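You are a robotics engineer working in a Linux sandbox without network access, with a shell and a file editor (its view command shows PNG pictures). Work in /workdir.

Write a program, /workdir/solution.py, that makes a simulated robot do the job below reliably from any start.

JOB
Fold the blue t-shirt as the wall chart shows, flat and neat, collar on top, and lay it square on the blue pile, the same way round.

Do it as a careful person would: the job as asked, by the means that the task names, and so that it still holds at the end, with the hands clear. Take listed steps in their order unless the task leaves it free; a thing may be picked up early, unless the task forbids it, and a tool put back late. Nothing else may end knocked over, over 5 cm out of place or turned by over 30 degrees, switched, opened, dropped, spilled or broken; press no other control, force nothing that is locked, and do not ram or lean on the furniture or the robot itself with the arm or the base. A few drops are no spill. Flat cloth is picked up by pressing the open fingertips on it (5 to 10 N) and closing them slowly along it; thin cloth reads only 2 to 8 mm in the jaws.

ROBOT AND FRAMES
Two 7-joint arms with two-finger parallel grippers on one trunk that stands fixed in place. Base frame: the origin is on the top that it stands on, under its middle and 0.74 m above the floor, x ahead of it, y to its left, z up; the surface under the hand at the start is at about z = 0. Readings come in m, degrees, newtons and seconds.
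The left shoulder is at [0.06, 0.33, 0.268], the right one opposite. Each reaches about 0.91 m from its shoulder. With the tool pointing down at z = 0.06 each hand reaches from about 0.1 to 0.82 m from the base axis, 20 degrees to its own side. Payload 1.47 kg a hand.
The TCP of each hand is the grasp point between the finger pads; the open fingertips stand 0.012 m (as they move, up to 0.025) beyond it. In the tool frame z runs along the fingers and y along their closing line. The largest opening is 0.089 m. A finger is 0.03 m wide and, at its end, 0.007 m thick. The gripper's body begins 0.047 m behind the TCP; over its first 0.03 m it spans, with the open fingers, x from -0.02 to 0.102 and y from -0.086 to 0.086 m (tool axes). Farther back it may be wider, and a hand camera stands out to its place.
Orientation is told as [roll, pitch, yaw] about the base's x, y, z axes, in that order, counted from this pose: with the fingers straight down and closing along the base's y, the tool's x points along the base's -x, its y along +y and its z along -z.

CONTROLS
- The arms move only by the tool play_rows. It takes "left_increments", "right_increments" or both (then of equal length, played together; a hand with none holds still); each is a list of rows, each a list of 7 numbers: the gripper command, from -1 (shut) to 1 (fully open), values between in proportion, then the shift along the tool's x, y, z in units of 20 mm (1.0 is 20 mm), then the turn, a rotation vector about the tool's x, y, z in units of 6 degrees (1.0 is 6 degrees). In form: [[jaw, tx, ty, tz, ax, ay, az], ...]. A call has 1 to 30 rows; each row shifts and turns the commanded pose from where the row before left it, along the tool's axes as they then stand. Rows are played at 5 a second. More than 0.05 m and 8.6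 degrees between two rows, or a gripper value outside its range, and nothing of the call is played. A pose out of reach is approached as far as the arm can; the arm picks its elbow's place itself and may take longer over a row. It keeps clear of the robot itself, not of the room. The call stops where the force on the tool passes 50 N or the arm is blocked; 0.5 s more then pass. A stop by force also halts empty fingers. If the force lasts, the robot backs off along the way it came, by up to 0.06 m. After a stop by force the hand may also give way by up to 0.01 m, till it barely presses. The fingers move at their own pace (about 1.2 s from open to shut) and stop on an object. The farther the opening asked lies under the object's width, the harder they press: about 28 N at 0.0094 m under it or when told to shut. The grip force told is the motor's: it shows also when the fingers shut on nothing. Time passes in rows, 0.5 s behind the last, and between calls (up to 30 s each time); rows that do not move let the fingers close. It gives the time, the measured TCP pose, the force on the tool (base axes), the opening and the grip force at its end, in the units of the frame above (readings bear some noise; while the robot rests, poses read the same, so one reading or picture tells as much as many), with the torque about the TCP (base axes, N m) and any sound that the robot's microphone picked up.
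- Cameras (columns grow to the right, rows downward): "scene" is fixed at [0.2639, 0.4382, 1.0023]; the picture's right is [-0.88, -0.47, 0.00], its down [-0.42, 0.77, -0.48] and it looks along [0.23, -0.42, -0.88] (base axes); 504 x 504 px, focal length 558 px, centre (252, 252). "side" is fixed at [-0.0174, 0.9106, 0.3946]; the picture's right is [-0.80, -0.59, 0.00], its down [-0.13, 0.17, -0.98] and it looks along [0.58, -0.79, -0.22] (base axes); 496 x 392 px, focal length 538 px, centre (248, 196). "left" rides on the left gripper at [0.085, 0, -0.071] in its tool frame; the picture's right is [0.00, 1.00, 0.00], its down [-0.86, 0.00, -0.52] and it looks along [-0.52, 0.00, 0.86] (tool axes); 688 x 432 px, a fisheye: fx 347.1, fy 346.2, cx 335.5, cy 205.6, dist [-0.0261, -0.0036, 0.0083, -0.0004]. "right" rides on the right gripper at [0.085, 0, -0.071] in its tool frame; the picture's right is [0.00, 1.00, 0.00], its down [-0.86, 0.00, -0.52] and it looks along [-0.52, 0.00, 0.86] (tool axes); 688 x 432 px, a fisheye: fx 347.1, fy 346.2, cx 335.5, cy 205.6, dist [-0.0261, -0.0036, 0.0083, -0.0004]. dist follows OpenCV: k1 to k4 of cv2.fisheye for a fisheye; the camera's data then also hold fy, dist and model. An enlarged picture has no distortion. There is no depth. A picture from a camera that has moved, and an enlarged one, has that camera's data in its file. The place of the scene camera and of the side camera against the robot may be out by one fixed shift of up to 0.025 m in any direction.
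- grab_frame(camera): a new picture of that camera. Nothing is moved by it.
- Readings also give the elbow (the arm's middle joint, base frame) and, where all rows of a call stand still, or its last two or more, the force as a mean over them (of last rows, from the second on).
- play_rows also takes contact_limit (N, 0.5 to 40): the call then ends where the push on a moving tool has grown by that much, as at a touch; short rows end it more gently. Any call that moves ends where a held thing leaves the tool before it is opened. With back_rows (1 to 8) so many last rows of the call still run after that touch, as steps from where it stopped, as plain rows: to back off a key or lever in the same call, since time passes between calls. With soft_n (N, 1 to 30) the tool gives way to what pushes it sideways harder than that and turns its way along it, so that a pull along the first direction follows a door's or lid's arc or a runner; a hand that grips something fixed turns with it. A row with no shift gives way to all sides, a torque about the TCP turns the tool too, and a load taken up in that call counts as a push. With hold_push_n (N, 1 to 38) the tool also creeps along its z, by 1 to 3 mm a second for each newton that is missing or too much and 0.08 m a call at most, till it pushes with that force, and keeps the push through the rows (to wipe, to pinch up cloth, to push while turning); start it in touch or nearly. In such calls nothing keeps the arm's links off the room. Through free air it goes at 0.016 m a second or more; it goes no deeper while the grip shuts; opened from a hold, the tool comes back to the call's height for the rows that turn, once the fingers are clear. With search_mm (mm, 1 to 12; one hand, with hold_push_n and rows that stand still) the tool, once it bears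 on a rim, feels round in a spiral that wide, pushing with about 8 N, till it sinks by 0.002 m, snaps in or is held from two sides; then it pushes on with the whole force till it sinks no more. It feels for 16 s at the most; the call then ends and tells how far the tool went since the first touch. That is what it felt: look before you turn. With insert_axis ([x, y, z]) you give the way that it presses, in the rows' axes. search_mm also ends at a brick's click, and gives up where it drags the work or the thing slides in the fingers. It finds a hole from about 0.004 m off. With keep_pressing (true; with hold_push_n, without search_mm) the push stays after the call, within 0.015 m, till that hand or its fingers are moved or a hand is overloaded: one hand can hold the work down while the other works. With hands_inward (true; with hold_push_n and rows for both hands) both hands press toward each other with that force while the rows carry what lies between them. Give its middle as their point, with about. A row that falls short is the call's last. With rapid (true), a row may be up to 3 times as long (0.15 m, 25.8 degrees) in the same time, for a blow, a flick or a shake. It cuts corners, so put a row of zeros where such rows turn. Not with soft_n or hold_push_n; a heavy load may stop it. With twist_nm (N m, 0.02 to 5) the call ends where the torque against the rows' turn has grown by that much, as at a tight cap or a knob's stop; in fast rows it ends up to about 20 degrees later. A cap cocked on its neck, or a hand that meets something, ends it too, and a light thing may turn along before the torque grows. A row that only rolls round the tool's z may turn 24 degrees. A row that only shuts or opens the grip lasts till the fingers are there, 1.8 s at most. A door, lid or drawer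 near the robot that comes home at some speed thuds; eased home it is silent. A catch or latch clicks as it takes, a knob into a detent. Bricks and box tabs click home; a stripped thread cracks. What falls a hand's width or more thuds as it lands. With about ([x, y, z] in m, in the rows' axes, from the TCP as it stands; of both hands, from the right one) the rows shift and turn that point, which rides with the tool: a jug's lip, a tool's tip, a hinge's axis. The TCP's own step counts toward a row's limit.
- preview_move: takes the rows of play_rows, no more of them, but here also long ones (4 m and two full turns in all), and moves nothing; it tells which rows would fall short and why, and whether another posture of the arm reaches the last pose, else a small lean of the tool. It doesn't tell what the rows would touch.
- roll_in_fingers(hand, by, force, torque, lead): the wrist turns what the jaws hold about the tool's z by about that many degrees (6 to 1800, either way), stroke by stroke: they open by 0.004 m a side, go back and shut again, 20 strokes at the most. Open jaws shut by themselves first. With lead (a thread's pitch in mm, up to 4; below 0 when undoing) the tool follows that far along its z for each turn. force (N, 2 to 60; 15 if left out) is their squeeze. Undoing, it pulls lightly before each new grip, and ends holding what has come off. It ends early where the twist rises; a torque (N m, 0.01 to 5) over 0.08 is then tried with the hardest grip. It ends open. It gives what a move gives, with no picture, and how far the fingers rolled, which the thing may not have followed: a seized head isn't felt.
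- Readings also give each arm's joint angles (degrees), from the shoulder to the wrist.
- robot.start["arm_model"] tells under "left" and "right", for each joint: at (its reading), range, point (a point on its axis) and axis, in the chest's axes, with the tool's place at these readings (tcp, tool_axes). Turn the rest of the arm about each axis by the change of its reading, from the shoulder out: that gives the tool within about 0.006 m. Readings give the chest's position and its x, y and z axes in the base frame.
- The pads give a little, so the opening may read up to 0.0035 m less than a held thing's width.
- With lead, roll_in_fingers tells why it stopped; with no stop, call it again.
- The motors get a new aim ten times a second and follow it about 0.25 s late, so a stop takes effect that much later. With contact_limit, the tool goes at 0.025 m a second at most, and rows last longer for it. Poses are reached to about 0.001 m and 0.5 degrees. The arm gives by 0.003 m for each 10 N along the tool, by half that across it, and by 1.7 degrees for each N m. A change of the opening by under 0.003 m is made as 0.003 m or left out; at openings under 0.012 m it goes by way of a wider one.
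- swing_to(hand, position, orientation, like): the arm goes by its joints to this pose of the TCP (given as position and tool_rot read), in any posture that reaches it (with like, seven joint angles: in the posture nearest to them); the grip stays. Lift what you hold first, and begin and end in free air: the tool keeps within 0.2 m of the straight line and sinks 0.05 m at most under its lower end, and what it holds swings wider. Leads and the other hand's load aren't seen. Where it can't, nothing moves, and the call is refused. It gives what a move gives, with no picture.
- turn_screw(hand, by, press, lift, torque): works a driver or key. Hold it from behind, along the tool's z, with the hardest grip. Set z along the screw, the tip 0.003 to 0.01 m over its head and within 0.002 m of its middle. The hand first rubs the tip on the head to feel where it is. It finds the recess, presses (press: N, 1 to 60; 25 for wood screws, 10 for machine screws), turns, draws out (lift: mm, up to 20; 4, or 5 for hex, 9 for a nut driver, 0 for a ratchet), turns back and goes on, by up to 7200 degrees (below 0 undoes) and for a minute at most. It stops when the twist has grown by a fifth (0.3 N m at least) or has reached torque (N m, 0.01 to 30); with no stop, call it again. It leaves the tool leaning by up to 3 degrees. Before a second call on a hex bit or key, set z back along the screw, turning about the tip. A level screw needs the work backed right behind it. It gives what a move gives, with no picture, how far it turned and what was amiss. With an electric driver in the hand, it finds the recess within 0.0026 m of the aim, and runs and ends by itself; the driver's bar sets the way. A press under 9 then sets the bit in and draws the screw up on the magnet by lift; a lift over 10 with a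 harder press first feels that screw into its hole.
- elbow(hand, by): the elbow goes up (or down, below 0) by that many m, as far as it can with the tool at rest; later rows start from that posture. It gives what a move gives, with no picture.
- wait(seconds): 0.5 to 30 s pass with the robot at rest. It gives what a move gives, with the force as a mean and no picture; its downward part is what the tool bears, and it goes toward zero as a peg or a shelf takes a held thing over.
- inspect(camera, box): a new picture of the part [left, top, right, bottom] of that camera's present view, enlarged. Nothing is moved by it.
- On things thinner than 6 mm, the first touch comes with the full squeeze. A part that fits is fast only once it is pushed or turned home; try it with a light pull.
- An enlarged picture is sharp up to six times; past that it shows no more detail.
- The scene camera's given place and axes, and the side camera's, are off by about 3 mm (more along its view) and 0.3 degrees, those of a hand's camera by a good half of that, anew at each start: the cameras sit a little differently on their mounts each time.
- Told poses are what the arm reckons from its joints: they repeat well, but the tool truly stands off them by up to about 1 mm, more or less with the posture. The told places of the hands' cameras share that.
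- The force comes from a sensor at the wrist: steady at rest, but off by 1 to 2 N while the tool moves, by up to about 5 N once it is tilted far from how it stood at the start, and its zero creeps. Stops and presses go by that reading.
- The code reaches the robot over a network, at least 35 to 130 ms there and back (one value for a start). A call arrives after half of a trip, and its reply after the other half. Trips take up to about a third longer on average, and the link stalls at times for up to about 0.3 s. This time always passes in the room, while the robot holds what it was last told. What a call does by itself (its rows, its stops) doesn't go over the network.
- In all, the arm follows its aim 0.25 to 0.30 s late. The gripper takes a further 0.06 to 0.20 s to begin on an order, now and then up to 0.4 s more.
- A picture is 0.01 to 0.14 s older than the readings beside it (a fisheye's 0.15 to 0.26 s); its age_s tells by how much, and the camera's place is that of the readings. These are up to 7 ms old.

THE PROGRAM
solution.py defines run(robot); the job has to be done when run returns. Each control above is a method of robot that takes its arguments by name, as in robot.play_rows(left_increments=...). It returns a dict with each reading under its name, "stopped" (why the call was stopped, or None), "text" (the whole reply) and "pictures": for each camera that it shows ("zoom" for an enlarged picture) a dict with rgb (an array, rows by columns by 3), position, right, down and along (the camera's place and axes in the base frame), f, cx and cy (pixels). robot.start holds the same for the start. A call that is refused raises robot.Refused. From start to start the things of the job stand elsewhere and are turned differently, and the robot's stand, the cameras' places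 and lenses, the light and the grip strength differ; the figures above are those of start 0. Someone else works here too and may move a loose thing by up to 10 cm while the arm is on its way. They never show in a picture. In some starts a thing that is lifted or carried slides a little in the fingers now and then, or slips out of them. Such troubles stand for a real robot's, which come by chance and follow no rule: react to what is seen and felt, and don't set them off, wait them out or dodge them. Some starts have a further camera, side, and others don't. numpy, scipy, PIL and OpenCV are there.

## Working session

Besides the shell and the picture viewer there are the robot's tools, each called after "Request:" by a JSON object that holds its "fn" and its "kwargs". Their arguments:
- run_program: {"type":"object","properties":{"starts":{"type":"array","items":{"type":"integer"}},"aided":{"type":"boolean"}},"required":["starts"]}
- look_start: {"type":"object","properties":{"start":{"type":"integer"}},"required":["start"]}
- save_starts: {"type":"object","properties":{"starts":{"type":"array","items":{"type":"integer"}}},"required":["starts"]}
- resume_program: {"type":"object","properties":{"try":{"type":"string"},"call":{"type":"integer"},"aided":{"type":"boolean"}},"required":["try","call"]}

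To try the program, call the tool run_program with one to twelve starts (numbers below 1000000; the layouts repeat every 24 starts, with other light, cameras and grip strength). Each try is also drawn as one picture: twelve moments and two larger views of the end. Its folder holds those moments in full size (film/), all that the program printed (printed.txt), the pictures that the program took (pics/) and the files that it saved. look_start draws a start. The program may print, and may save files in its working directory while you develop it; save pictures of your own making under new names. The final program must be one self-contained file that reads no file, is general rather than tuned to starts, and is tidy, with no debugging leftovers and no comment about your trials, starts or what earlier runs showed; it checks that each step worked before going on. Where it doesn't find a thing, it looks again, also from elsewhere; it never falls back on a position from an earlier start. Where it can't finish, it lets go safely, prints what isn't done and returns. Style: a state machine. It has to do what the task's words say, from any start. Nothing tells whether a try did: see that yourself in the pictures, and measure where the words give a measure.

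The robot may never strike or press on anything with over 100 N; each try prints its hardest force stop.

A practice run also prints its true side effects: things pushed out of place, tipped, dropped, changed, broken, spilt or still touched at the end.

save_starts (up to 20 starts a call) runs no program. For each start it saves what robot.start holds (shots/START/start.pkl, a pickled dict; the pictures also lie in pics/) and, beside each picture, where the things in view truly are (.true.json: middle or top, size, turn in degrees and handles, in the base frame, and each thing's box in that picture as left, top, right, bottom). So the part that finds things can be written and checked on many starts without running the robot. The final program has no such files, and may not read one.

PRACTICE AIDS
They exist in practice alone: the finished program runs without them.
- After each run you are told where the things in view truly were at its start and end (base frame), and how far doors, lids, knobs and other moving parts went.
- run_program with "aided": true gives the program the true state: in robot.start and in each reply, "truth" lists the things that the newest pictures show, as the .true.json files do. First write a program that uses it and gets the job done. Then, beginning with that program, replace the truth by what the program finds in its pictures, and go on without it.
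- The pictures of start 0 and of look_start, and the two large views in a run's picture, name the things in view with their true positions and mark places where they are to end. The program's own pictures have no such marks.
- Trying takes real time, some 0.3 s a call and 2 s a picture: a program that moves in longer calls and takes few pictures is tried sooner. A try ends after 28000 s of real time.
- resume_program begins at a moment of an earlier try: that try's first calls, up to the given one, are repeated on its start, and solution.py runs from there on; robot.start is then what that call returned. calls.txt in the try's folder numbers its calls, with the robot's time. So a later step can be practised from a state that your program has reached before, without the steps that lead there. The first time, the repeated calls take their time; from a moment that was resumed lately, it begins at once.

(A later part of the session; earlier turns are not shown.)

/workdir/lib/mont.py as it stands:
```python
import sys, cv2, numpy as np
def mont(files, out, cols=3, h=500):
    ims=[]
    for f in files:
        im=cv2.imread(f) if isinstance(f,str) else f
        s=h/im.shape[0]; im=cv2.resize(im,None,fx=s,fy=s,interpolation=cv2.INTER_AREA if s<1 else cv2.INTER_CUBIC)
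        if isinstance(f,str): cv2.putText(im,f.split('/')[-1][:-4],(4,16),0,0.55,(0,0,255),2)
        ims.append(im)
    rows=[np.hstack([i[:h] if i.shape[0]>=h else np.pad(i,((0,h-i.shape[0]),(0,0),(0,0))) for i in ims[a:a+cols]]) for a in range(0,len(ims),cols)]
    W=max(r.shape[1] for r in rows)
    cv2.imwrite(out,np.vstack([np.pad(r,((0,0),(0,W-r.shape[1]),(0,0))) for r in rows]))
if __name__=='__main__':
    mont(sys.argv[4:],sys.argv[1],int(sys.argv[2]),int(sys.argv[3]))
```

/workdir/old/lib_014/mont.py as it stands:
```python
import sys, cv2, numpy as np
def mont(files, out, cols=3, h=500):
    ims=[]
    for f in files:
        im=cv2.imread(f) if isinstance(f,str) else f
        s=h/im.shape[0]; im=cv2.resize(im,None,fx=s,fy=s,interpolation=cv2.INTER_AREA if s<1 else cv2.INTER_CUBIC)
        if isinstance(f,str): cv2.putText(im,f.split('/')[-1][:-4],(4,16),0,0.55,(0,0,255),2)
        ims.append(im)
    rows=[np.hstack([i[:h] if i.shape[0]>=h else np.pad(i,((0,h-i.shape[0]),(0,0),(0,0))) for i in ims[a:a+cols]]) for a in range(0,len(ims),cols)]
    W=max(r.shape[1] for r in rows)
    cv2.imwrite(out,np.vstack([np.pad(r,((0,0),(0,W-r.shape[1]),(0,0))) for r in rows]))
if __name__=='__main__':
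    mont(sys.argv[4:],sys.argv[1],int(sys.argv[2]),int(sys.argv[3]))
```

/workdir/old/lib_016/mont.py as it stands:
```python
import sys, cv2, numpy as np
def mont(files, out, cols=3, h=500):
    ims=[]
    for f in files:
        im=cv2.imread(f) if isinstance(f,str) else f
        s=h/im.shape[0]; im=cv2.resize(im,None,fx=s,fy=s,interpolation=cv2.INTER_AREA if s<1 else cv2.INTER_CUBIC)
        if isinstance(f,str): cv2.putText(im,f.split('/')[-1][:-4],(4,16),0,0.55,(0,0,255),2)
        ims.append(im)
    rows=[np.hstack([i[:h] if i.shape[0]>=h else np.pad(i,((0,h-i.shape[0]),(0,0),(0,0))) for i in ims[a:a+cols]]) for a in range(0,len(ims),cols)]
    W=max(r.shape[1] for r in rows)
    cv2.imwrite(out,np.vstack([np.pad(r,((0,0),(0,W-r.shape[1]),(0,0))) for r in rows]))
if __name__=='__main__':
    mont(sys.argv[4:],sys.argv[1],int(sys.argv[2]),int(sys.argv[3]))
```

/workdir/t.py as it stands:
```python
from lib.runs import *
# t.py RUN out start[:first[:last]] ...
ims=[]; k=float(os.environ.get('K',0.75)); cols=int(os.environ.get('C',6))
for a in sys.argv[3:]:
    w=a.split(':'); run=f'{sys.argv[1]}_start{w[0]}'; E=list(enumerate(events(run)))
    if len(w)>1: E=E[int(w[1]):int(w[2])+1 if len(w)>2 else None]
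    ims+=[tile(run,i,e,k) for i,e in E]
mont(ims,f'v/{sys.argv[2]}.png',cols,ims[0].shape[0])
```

```bash
cd /workdir; python3 t.py 016 a 28:5 32:10; ls runs/016_start28/film; python3 lib/mont.py v/b.png 3 500 runs/016_start28/pics/000_scene.png runs/016_start32/pics/000_scene.png runs/016_start25/pics/000_scene.png runs/016_start35/pics/000_scene.png runs/016_start28/pics/005_left.png runs/016_start32/pics/005_left.png
```

```text
00_0s.png
01_29s.png
02_57s.png
03_80s.png
04_109s.png
05_139s.png
06_178s.png
07_223s.png
08_280s.png
09_332s.png
10_412s.png
11_489s.png
```

View /workdir/v/a.png

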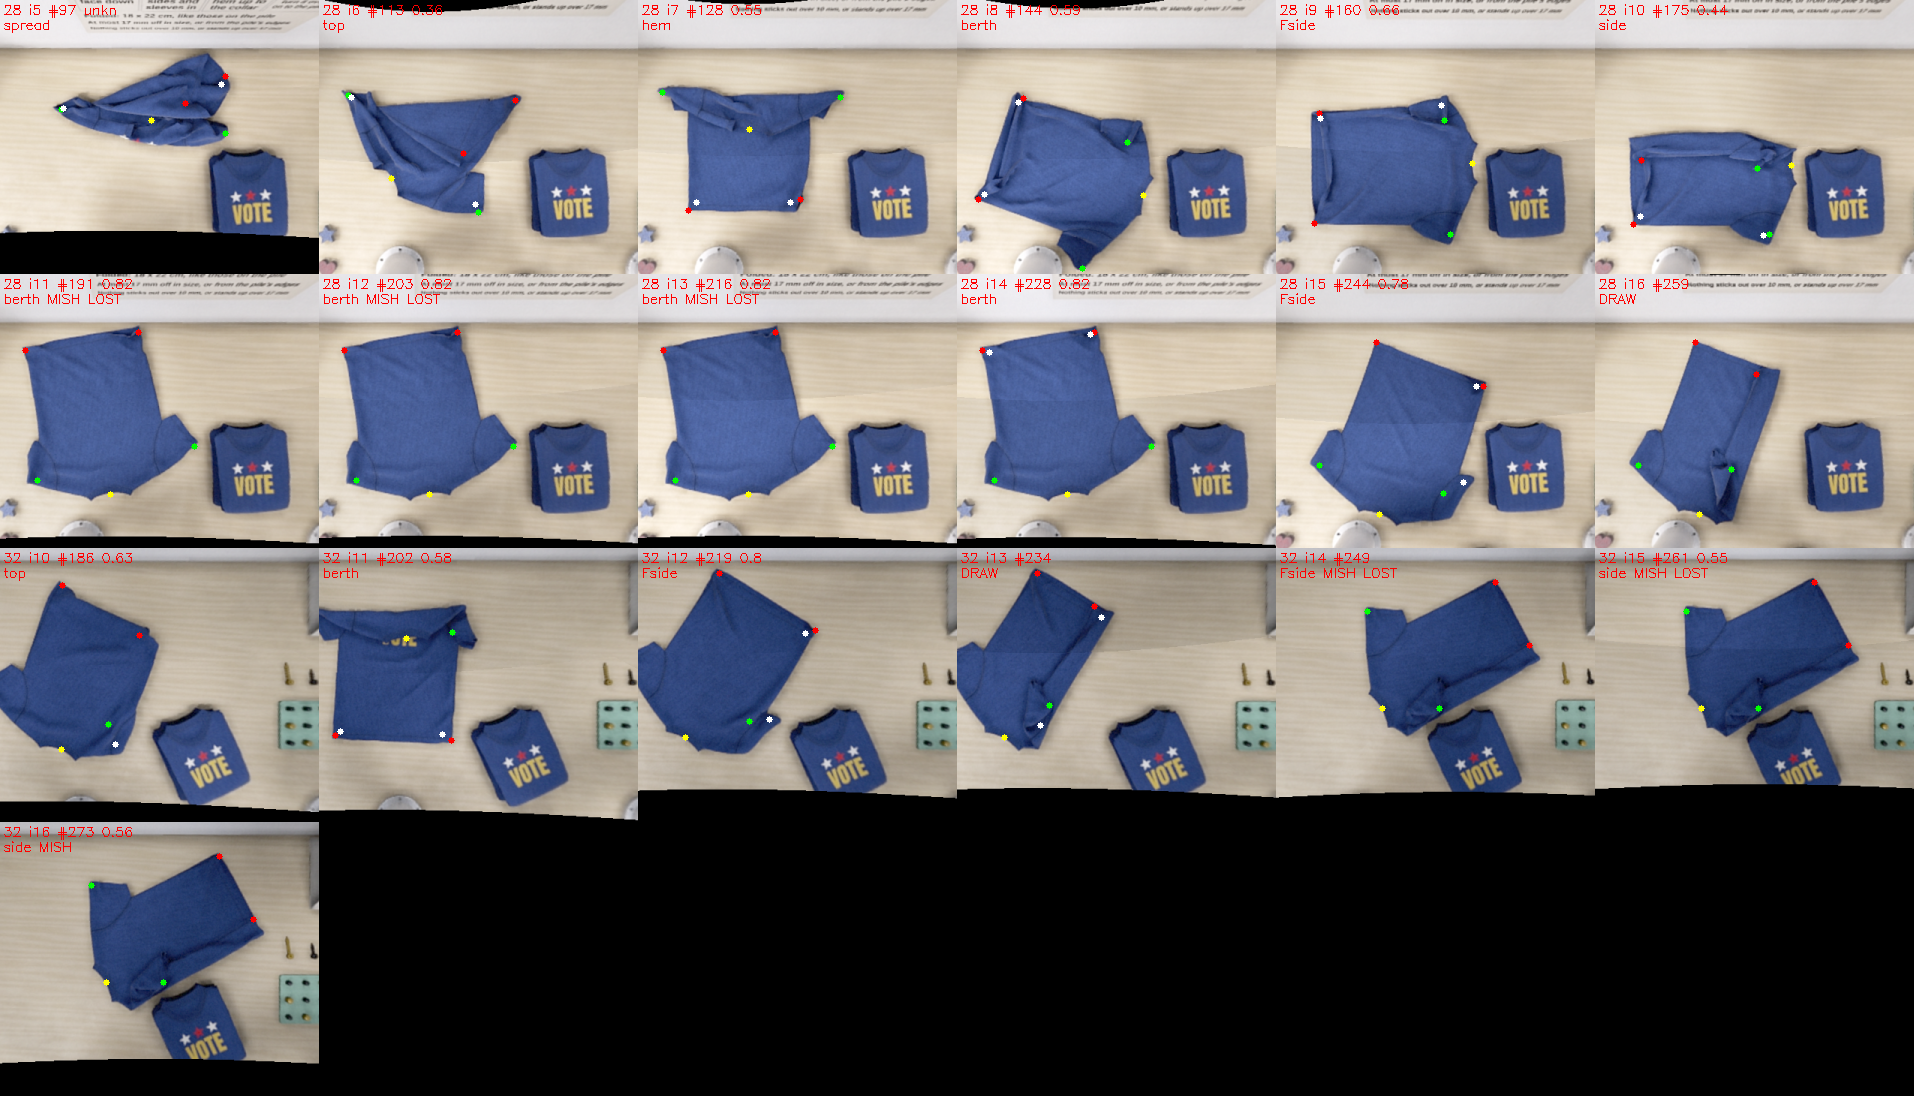

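View /workdir/v/b.png

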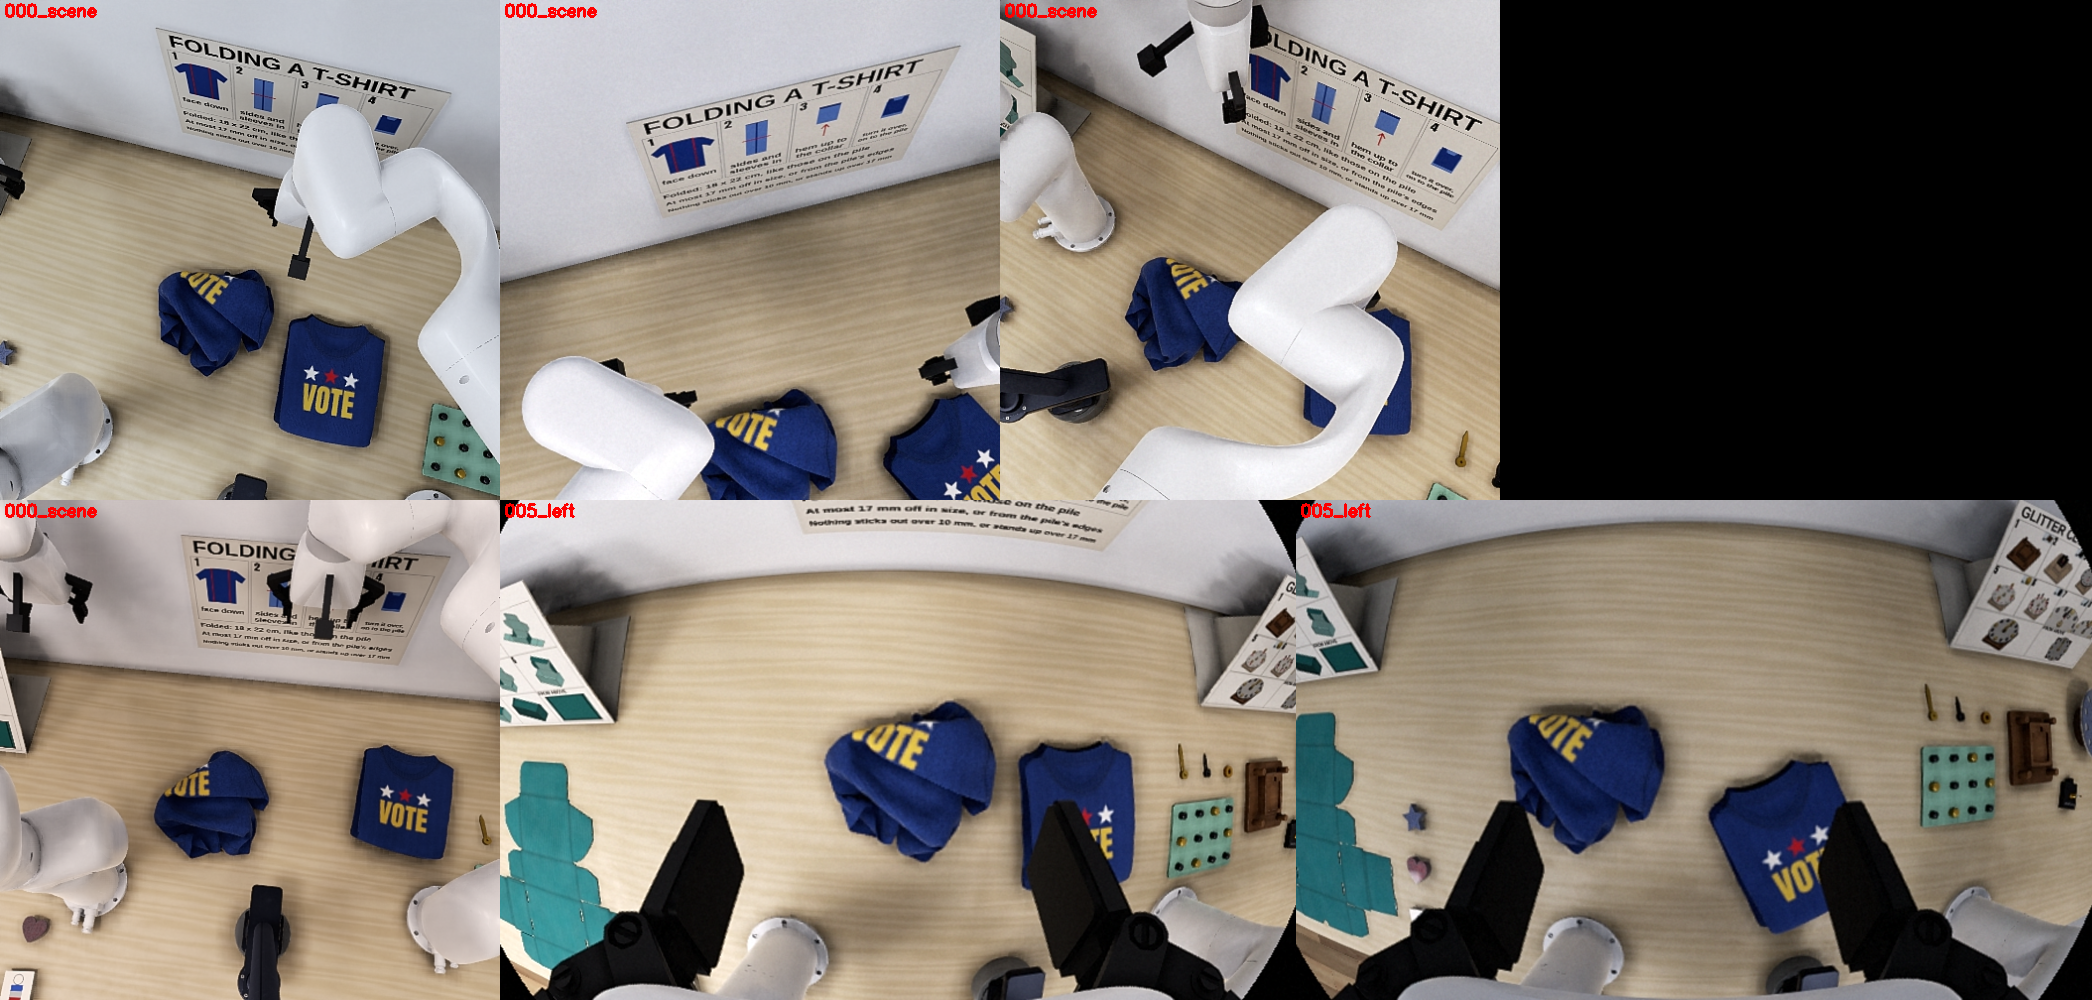

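```bash
cd /workdir; C=7 K=0.65 python3 t.py 016 a 24 25 28:0:4; C=7 K=0.65 python3 t.py 016 b 33 34
```

```text
(no output)
```

View /workdir/v/a.png

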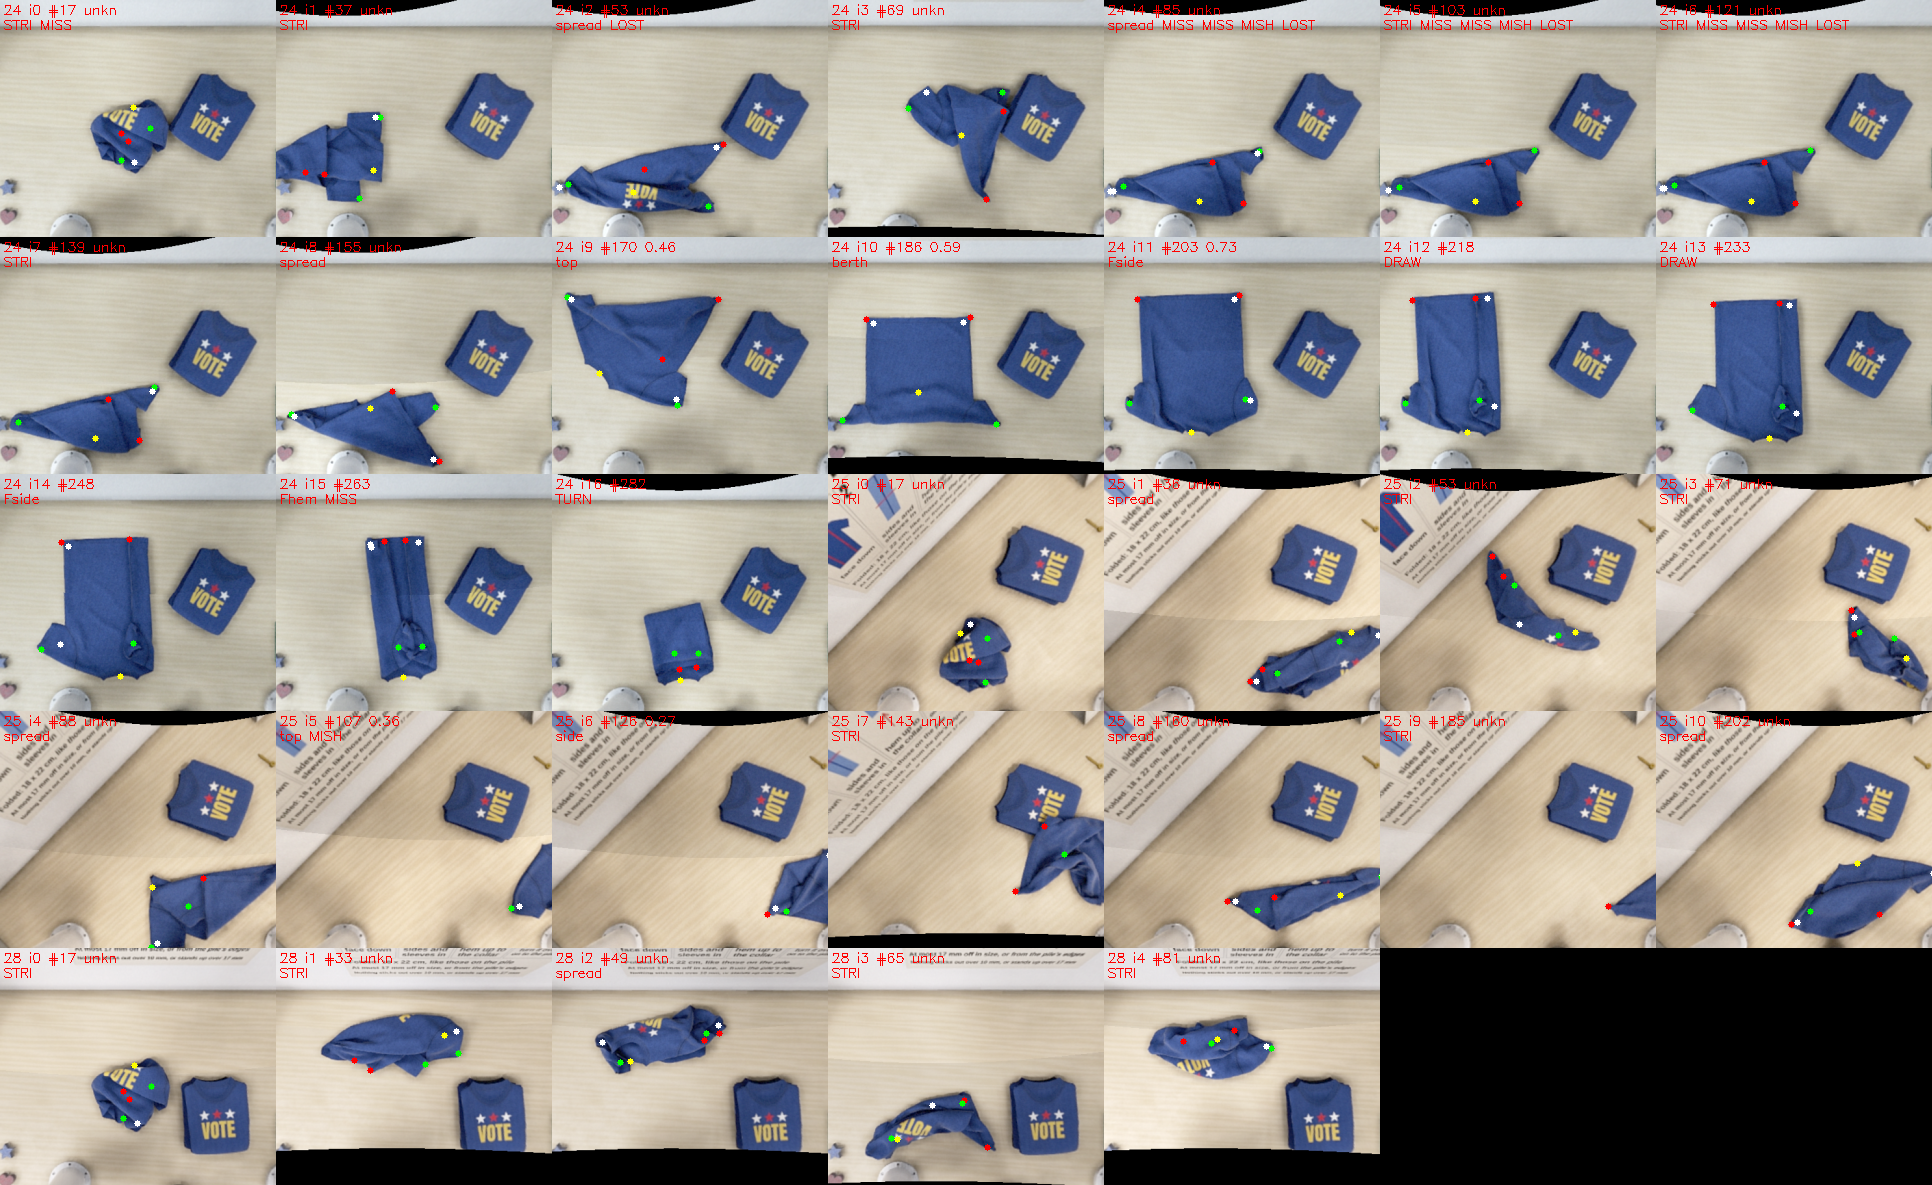

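View /workdir/v/b.png

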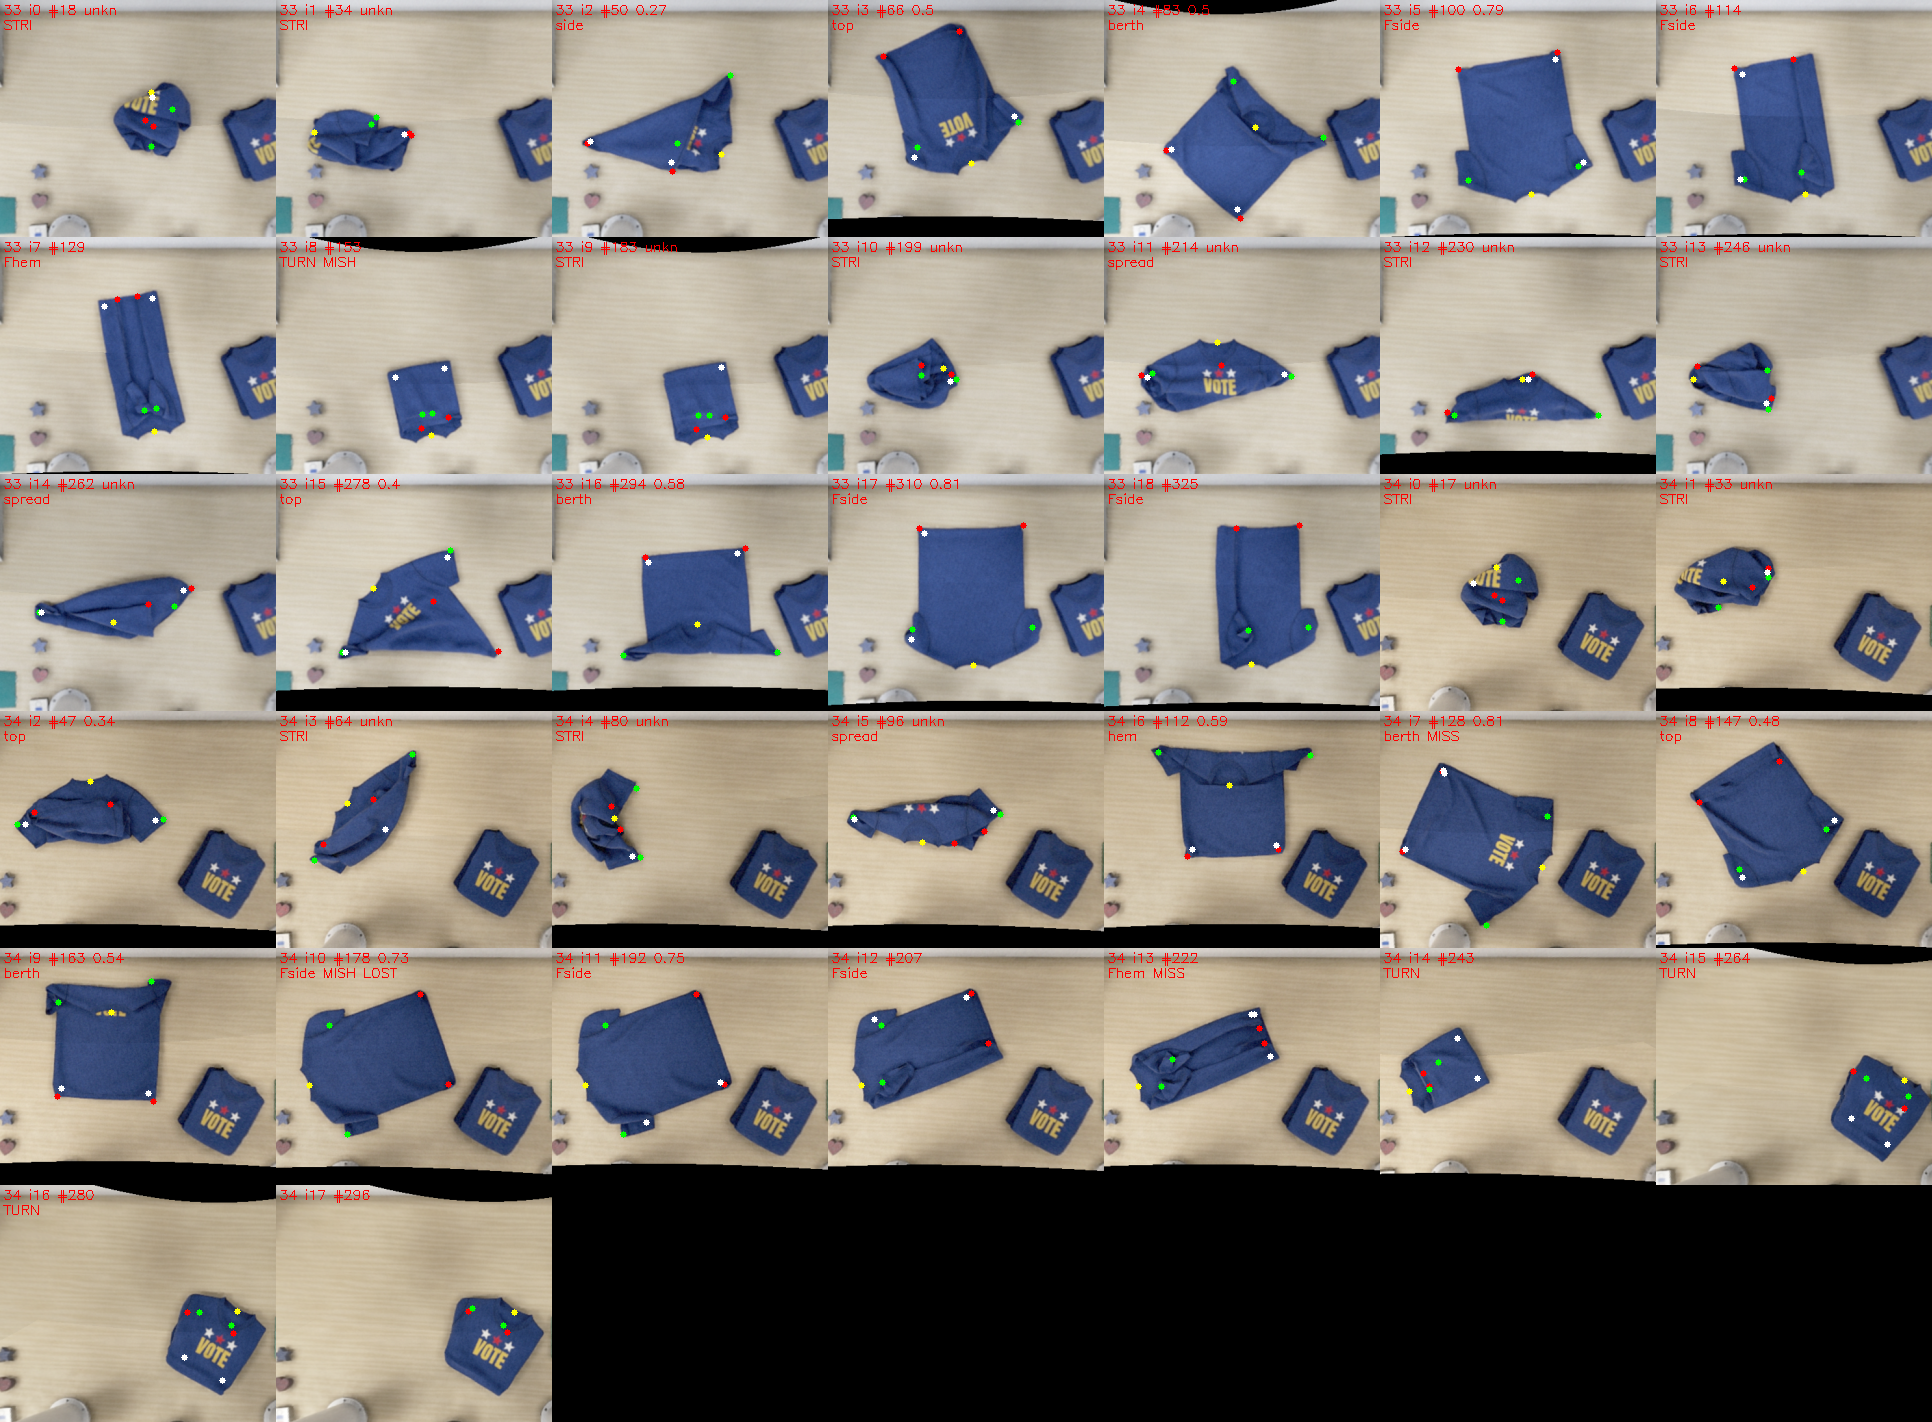

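```bash
cd /workdir; C=7 K=0.65 python3 t.py 016 a 35 39; C=7 K=0.65 python3 t.py 016 b 43 45
```

```text
(no output)
```

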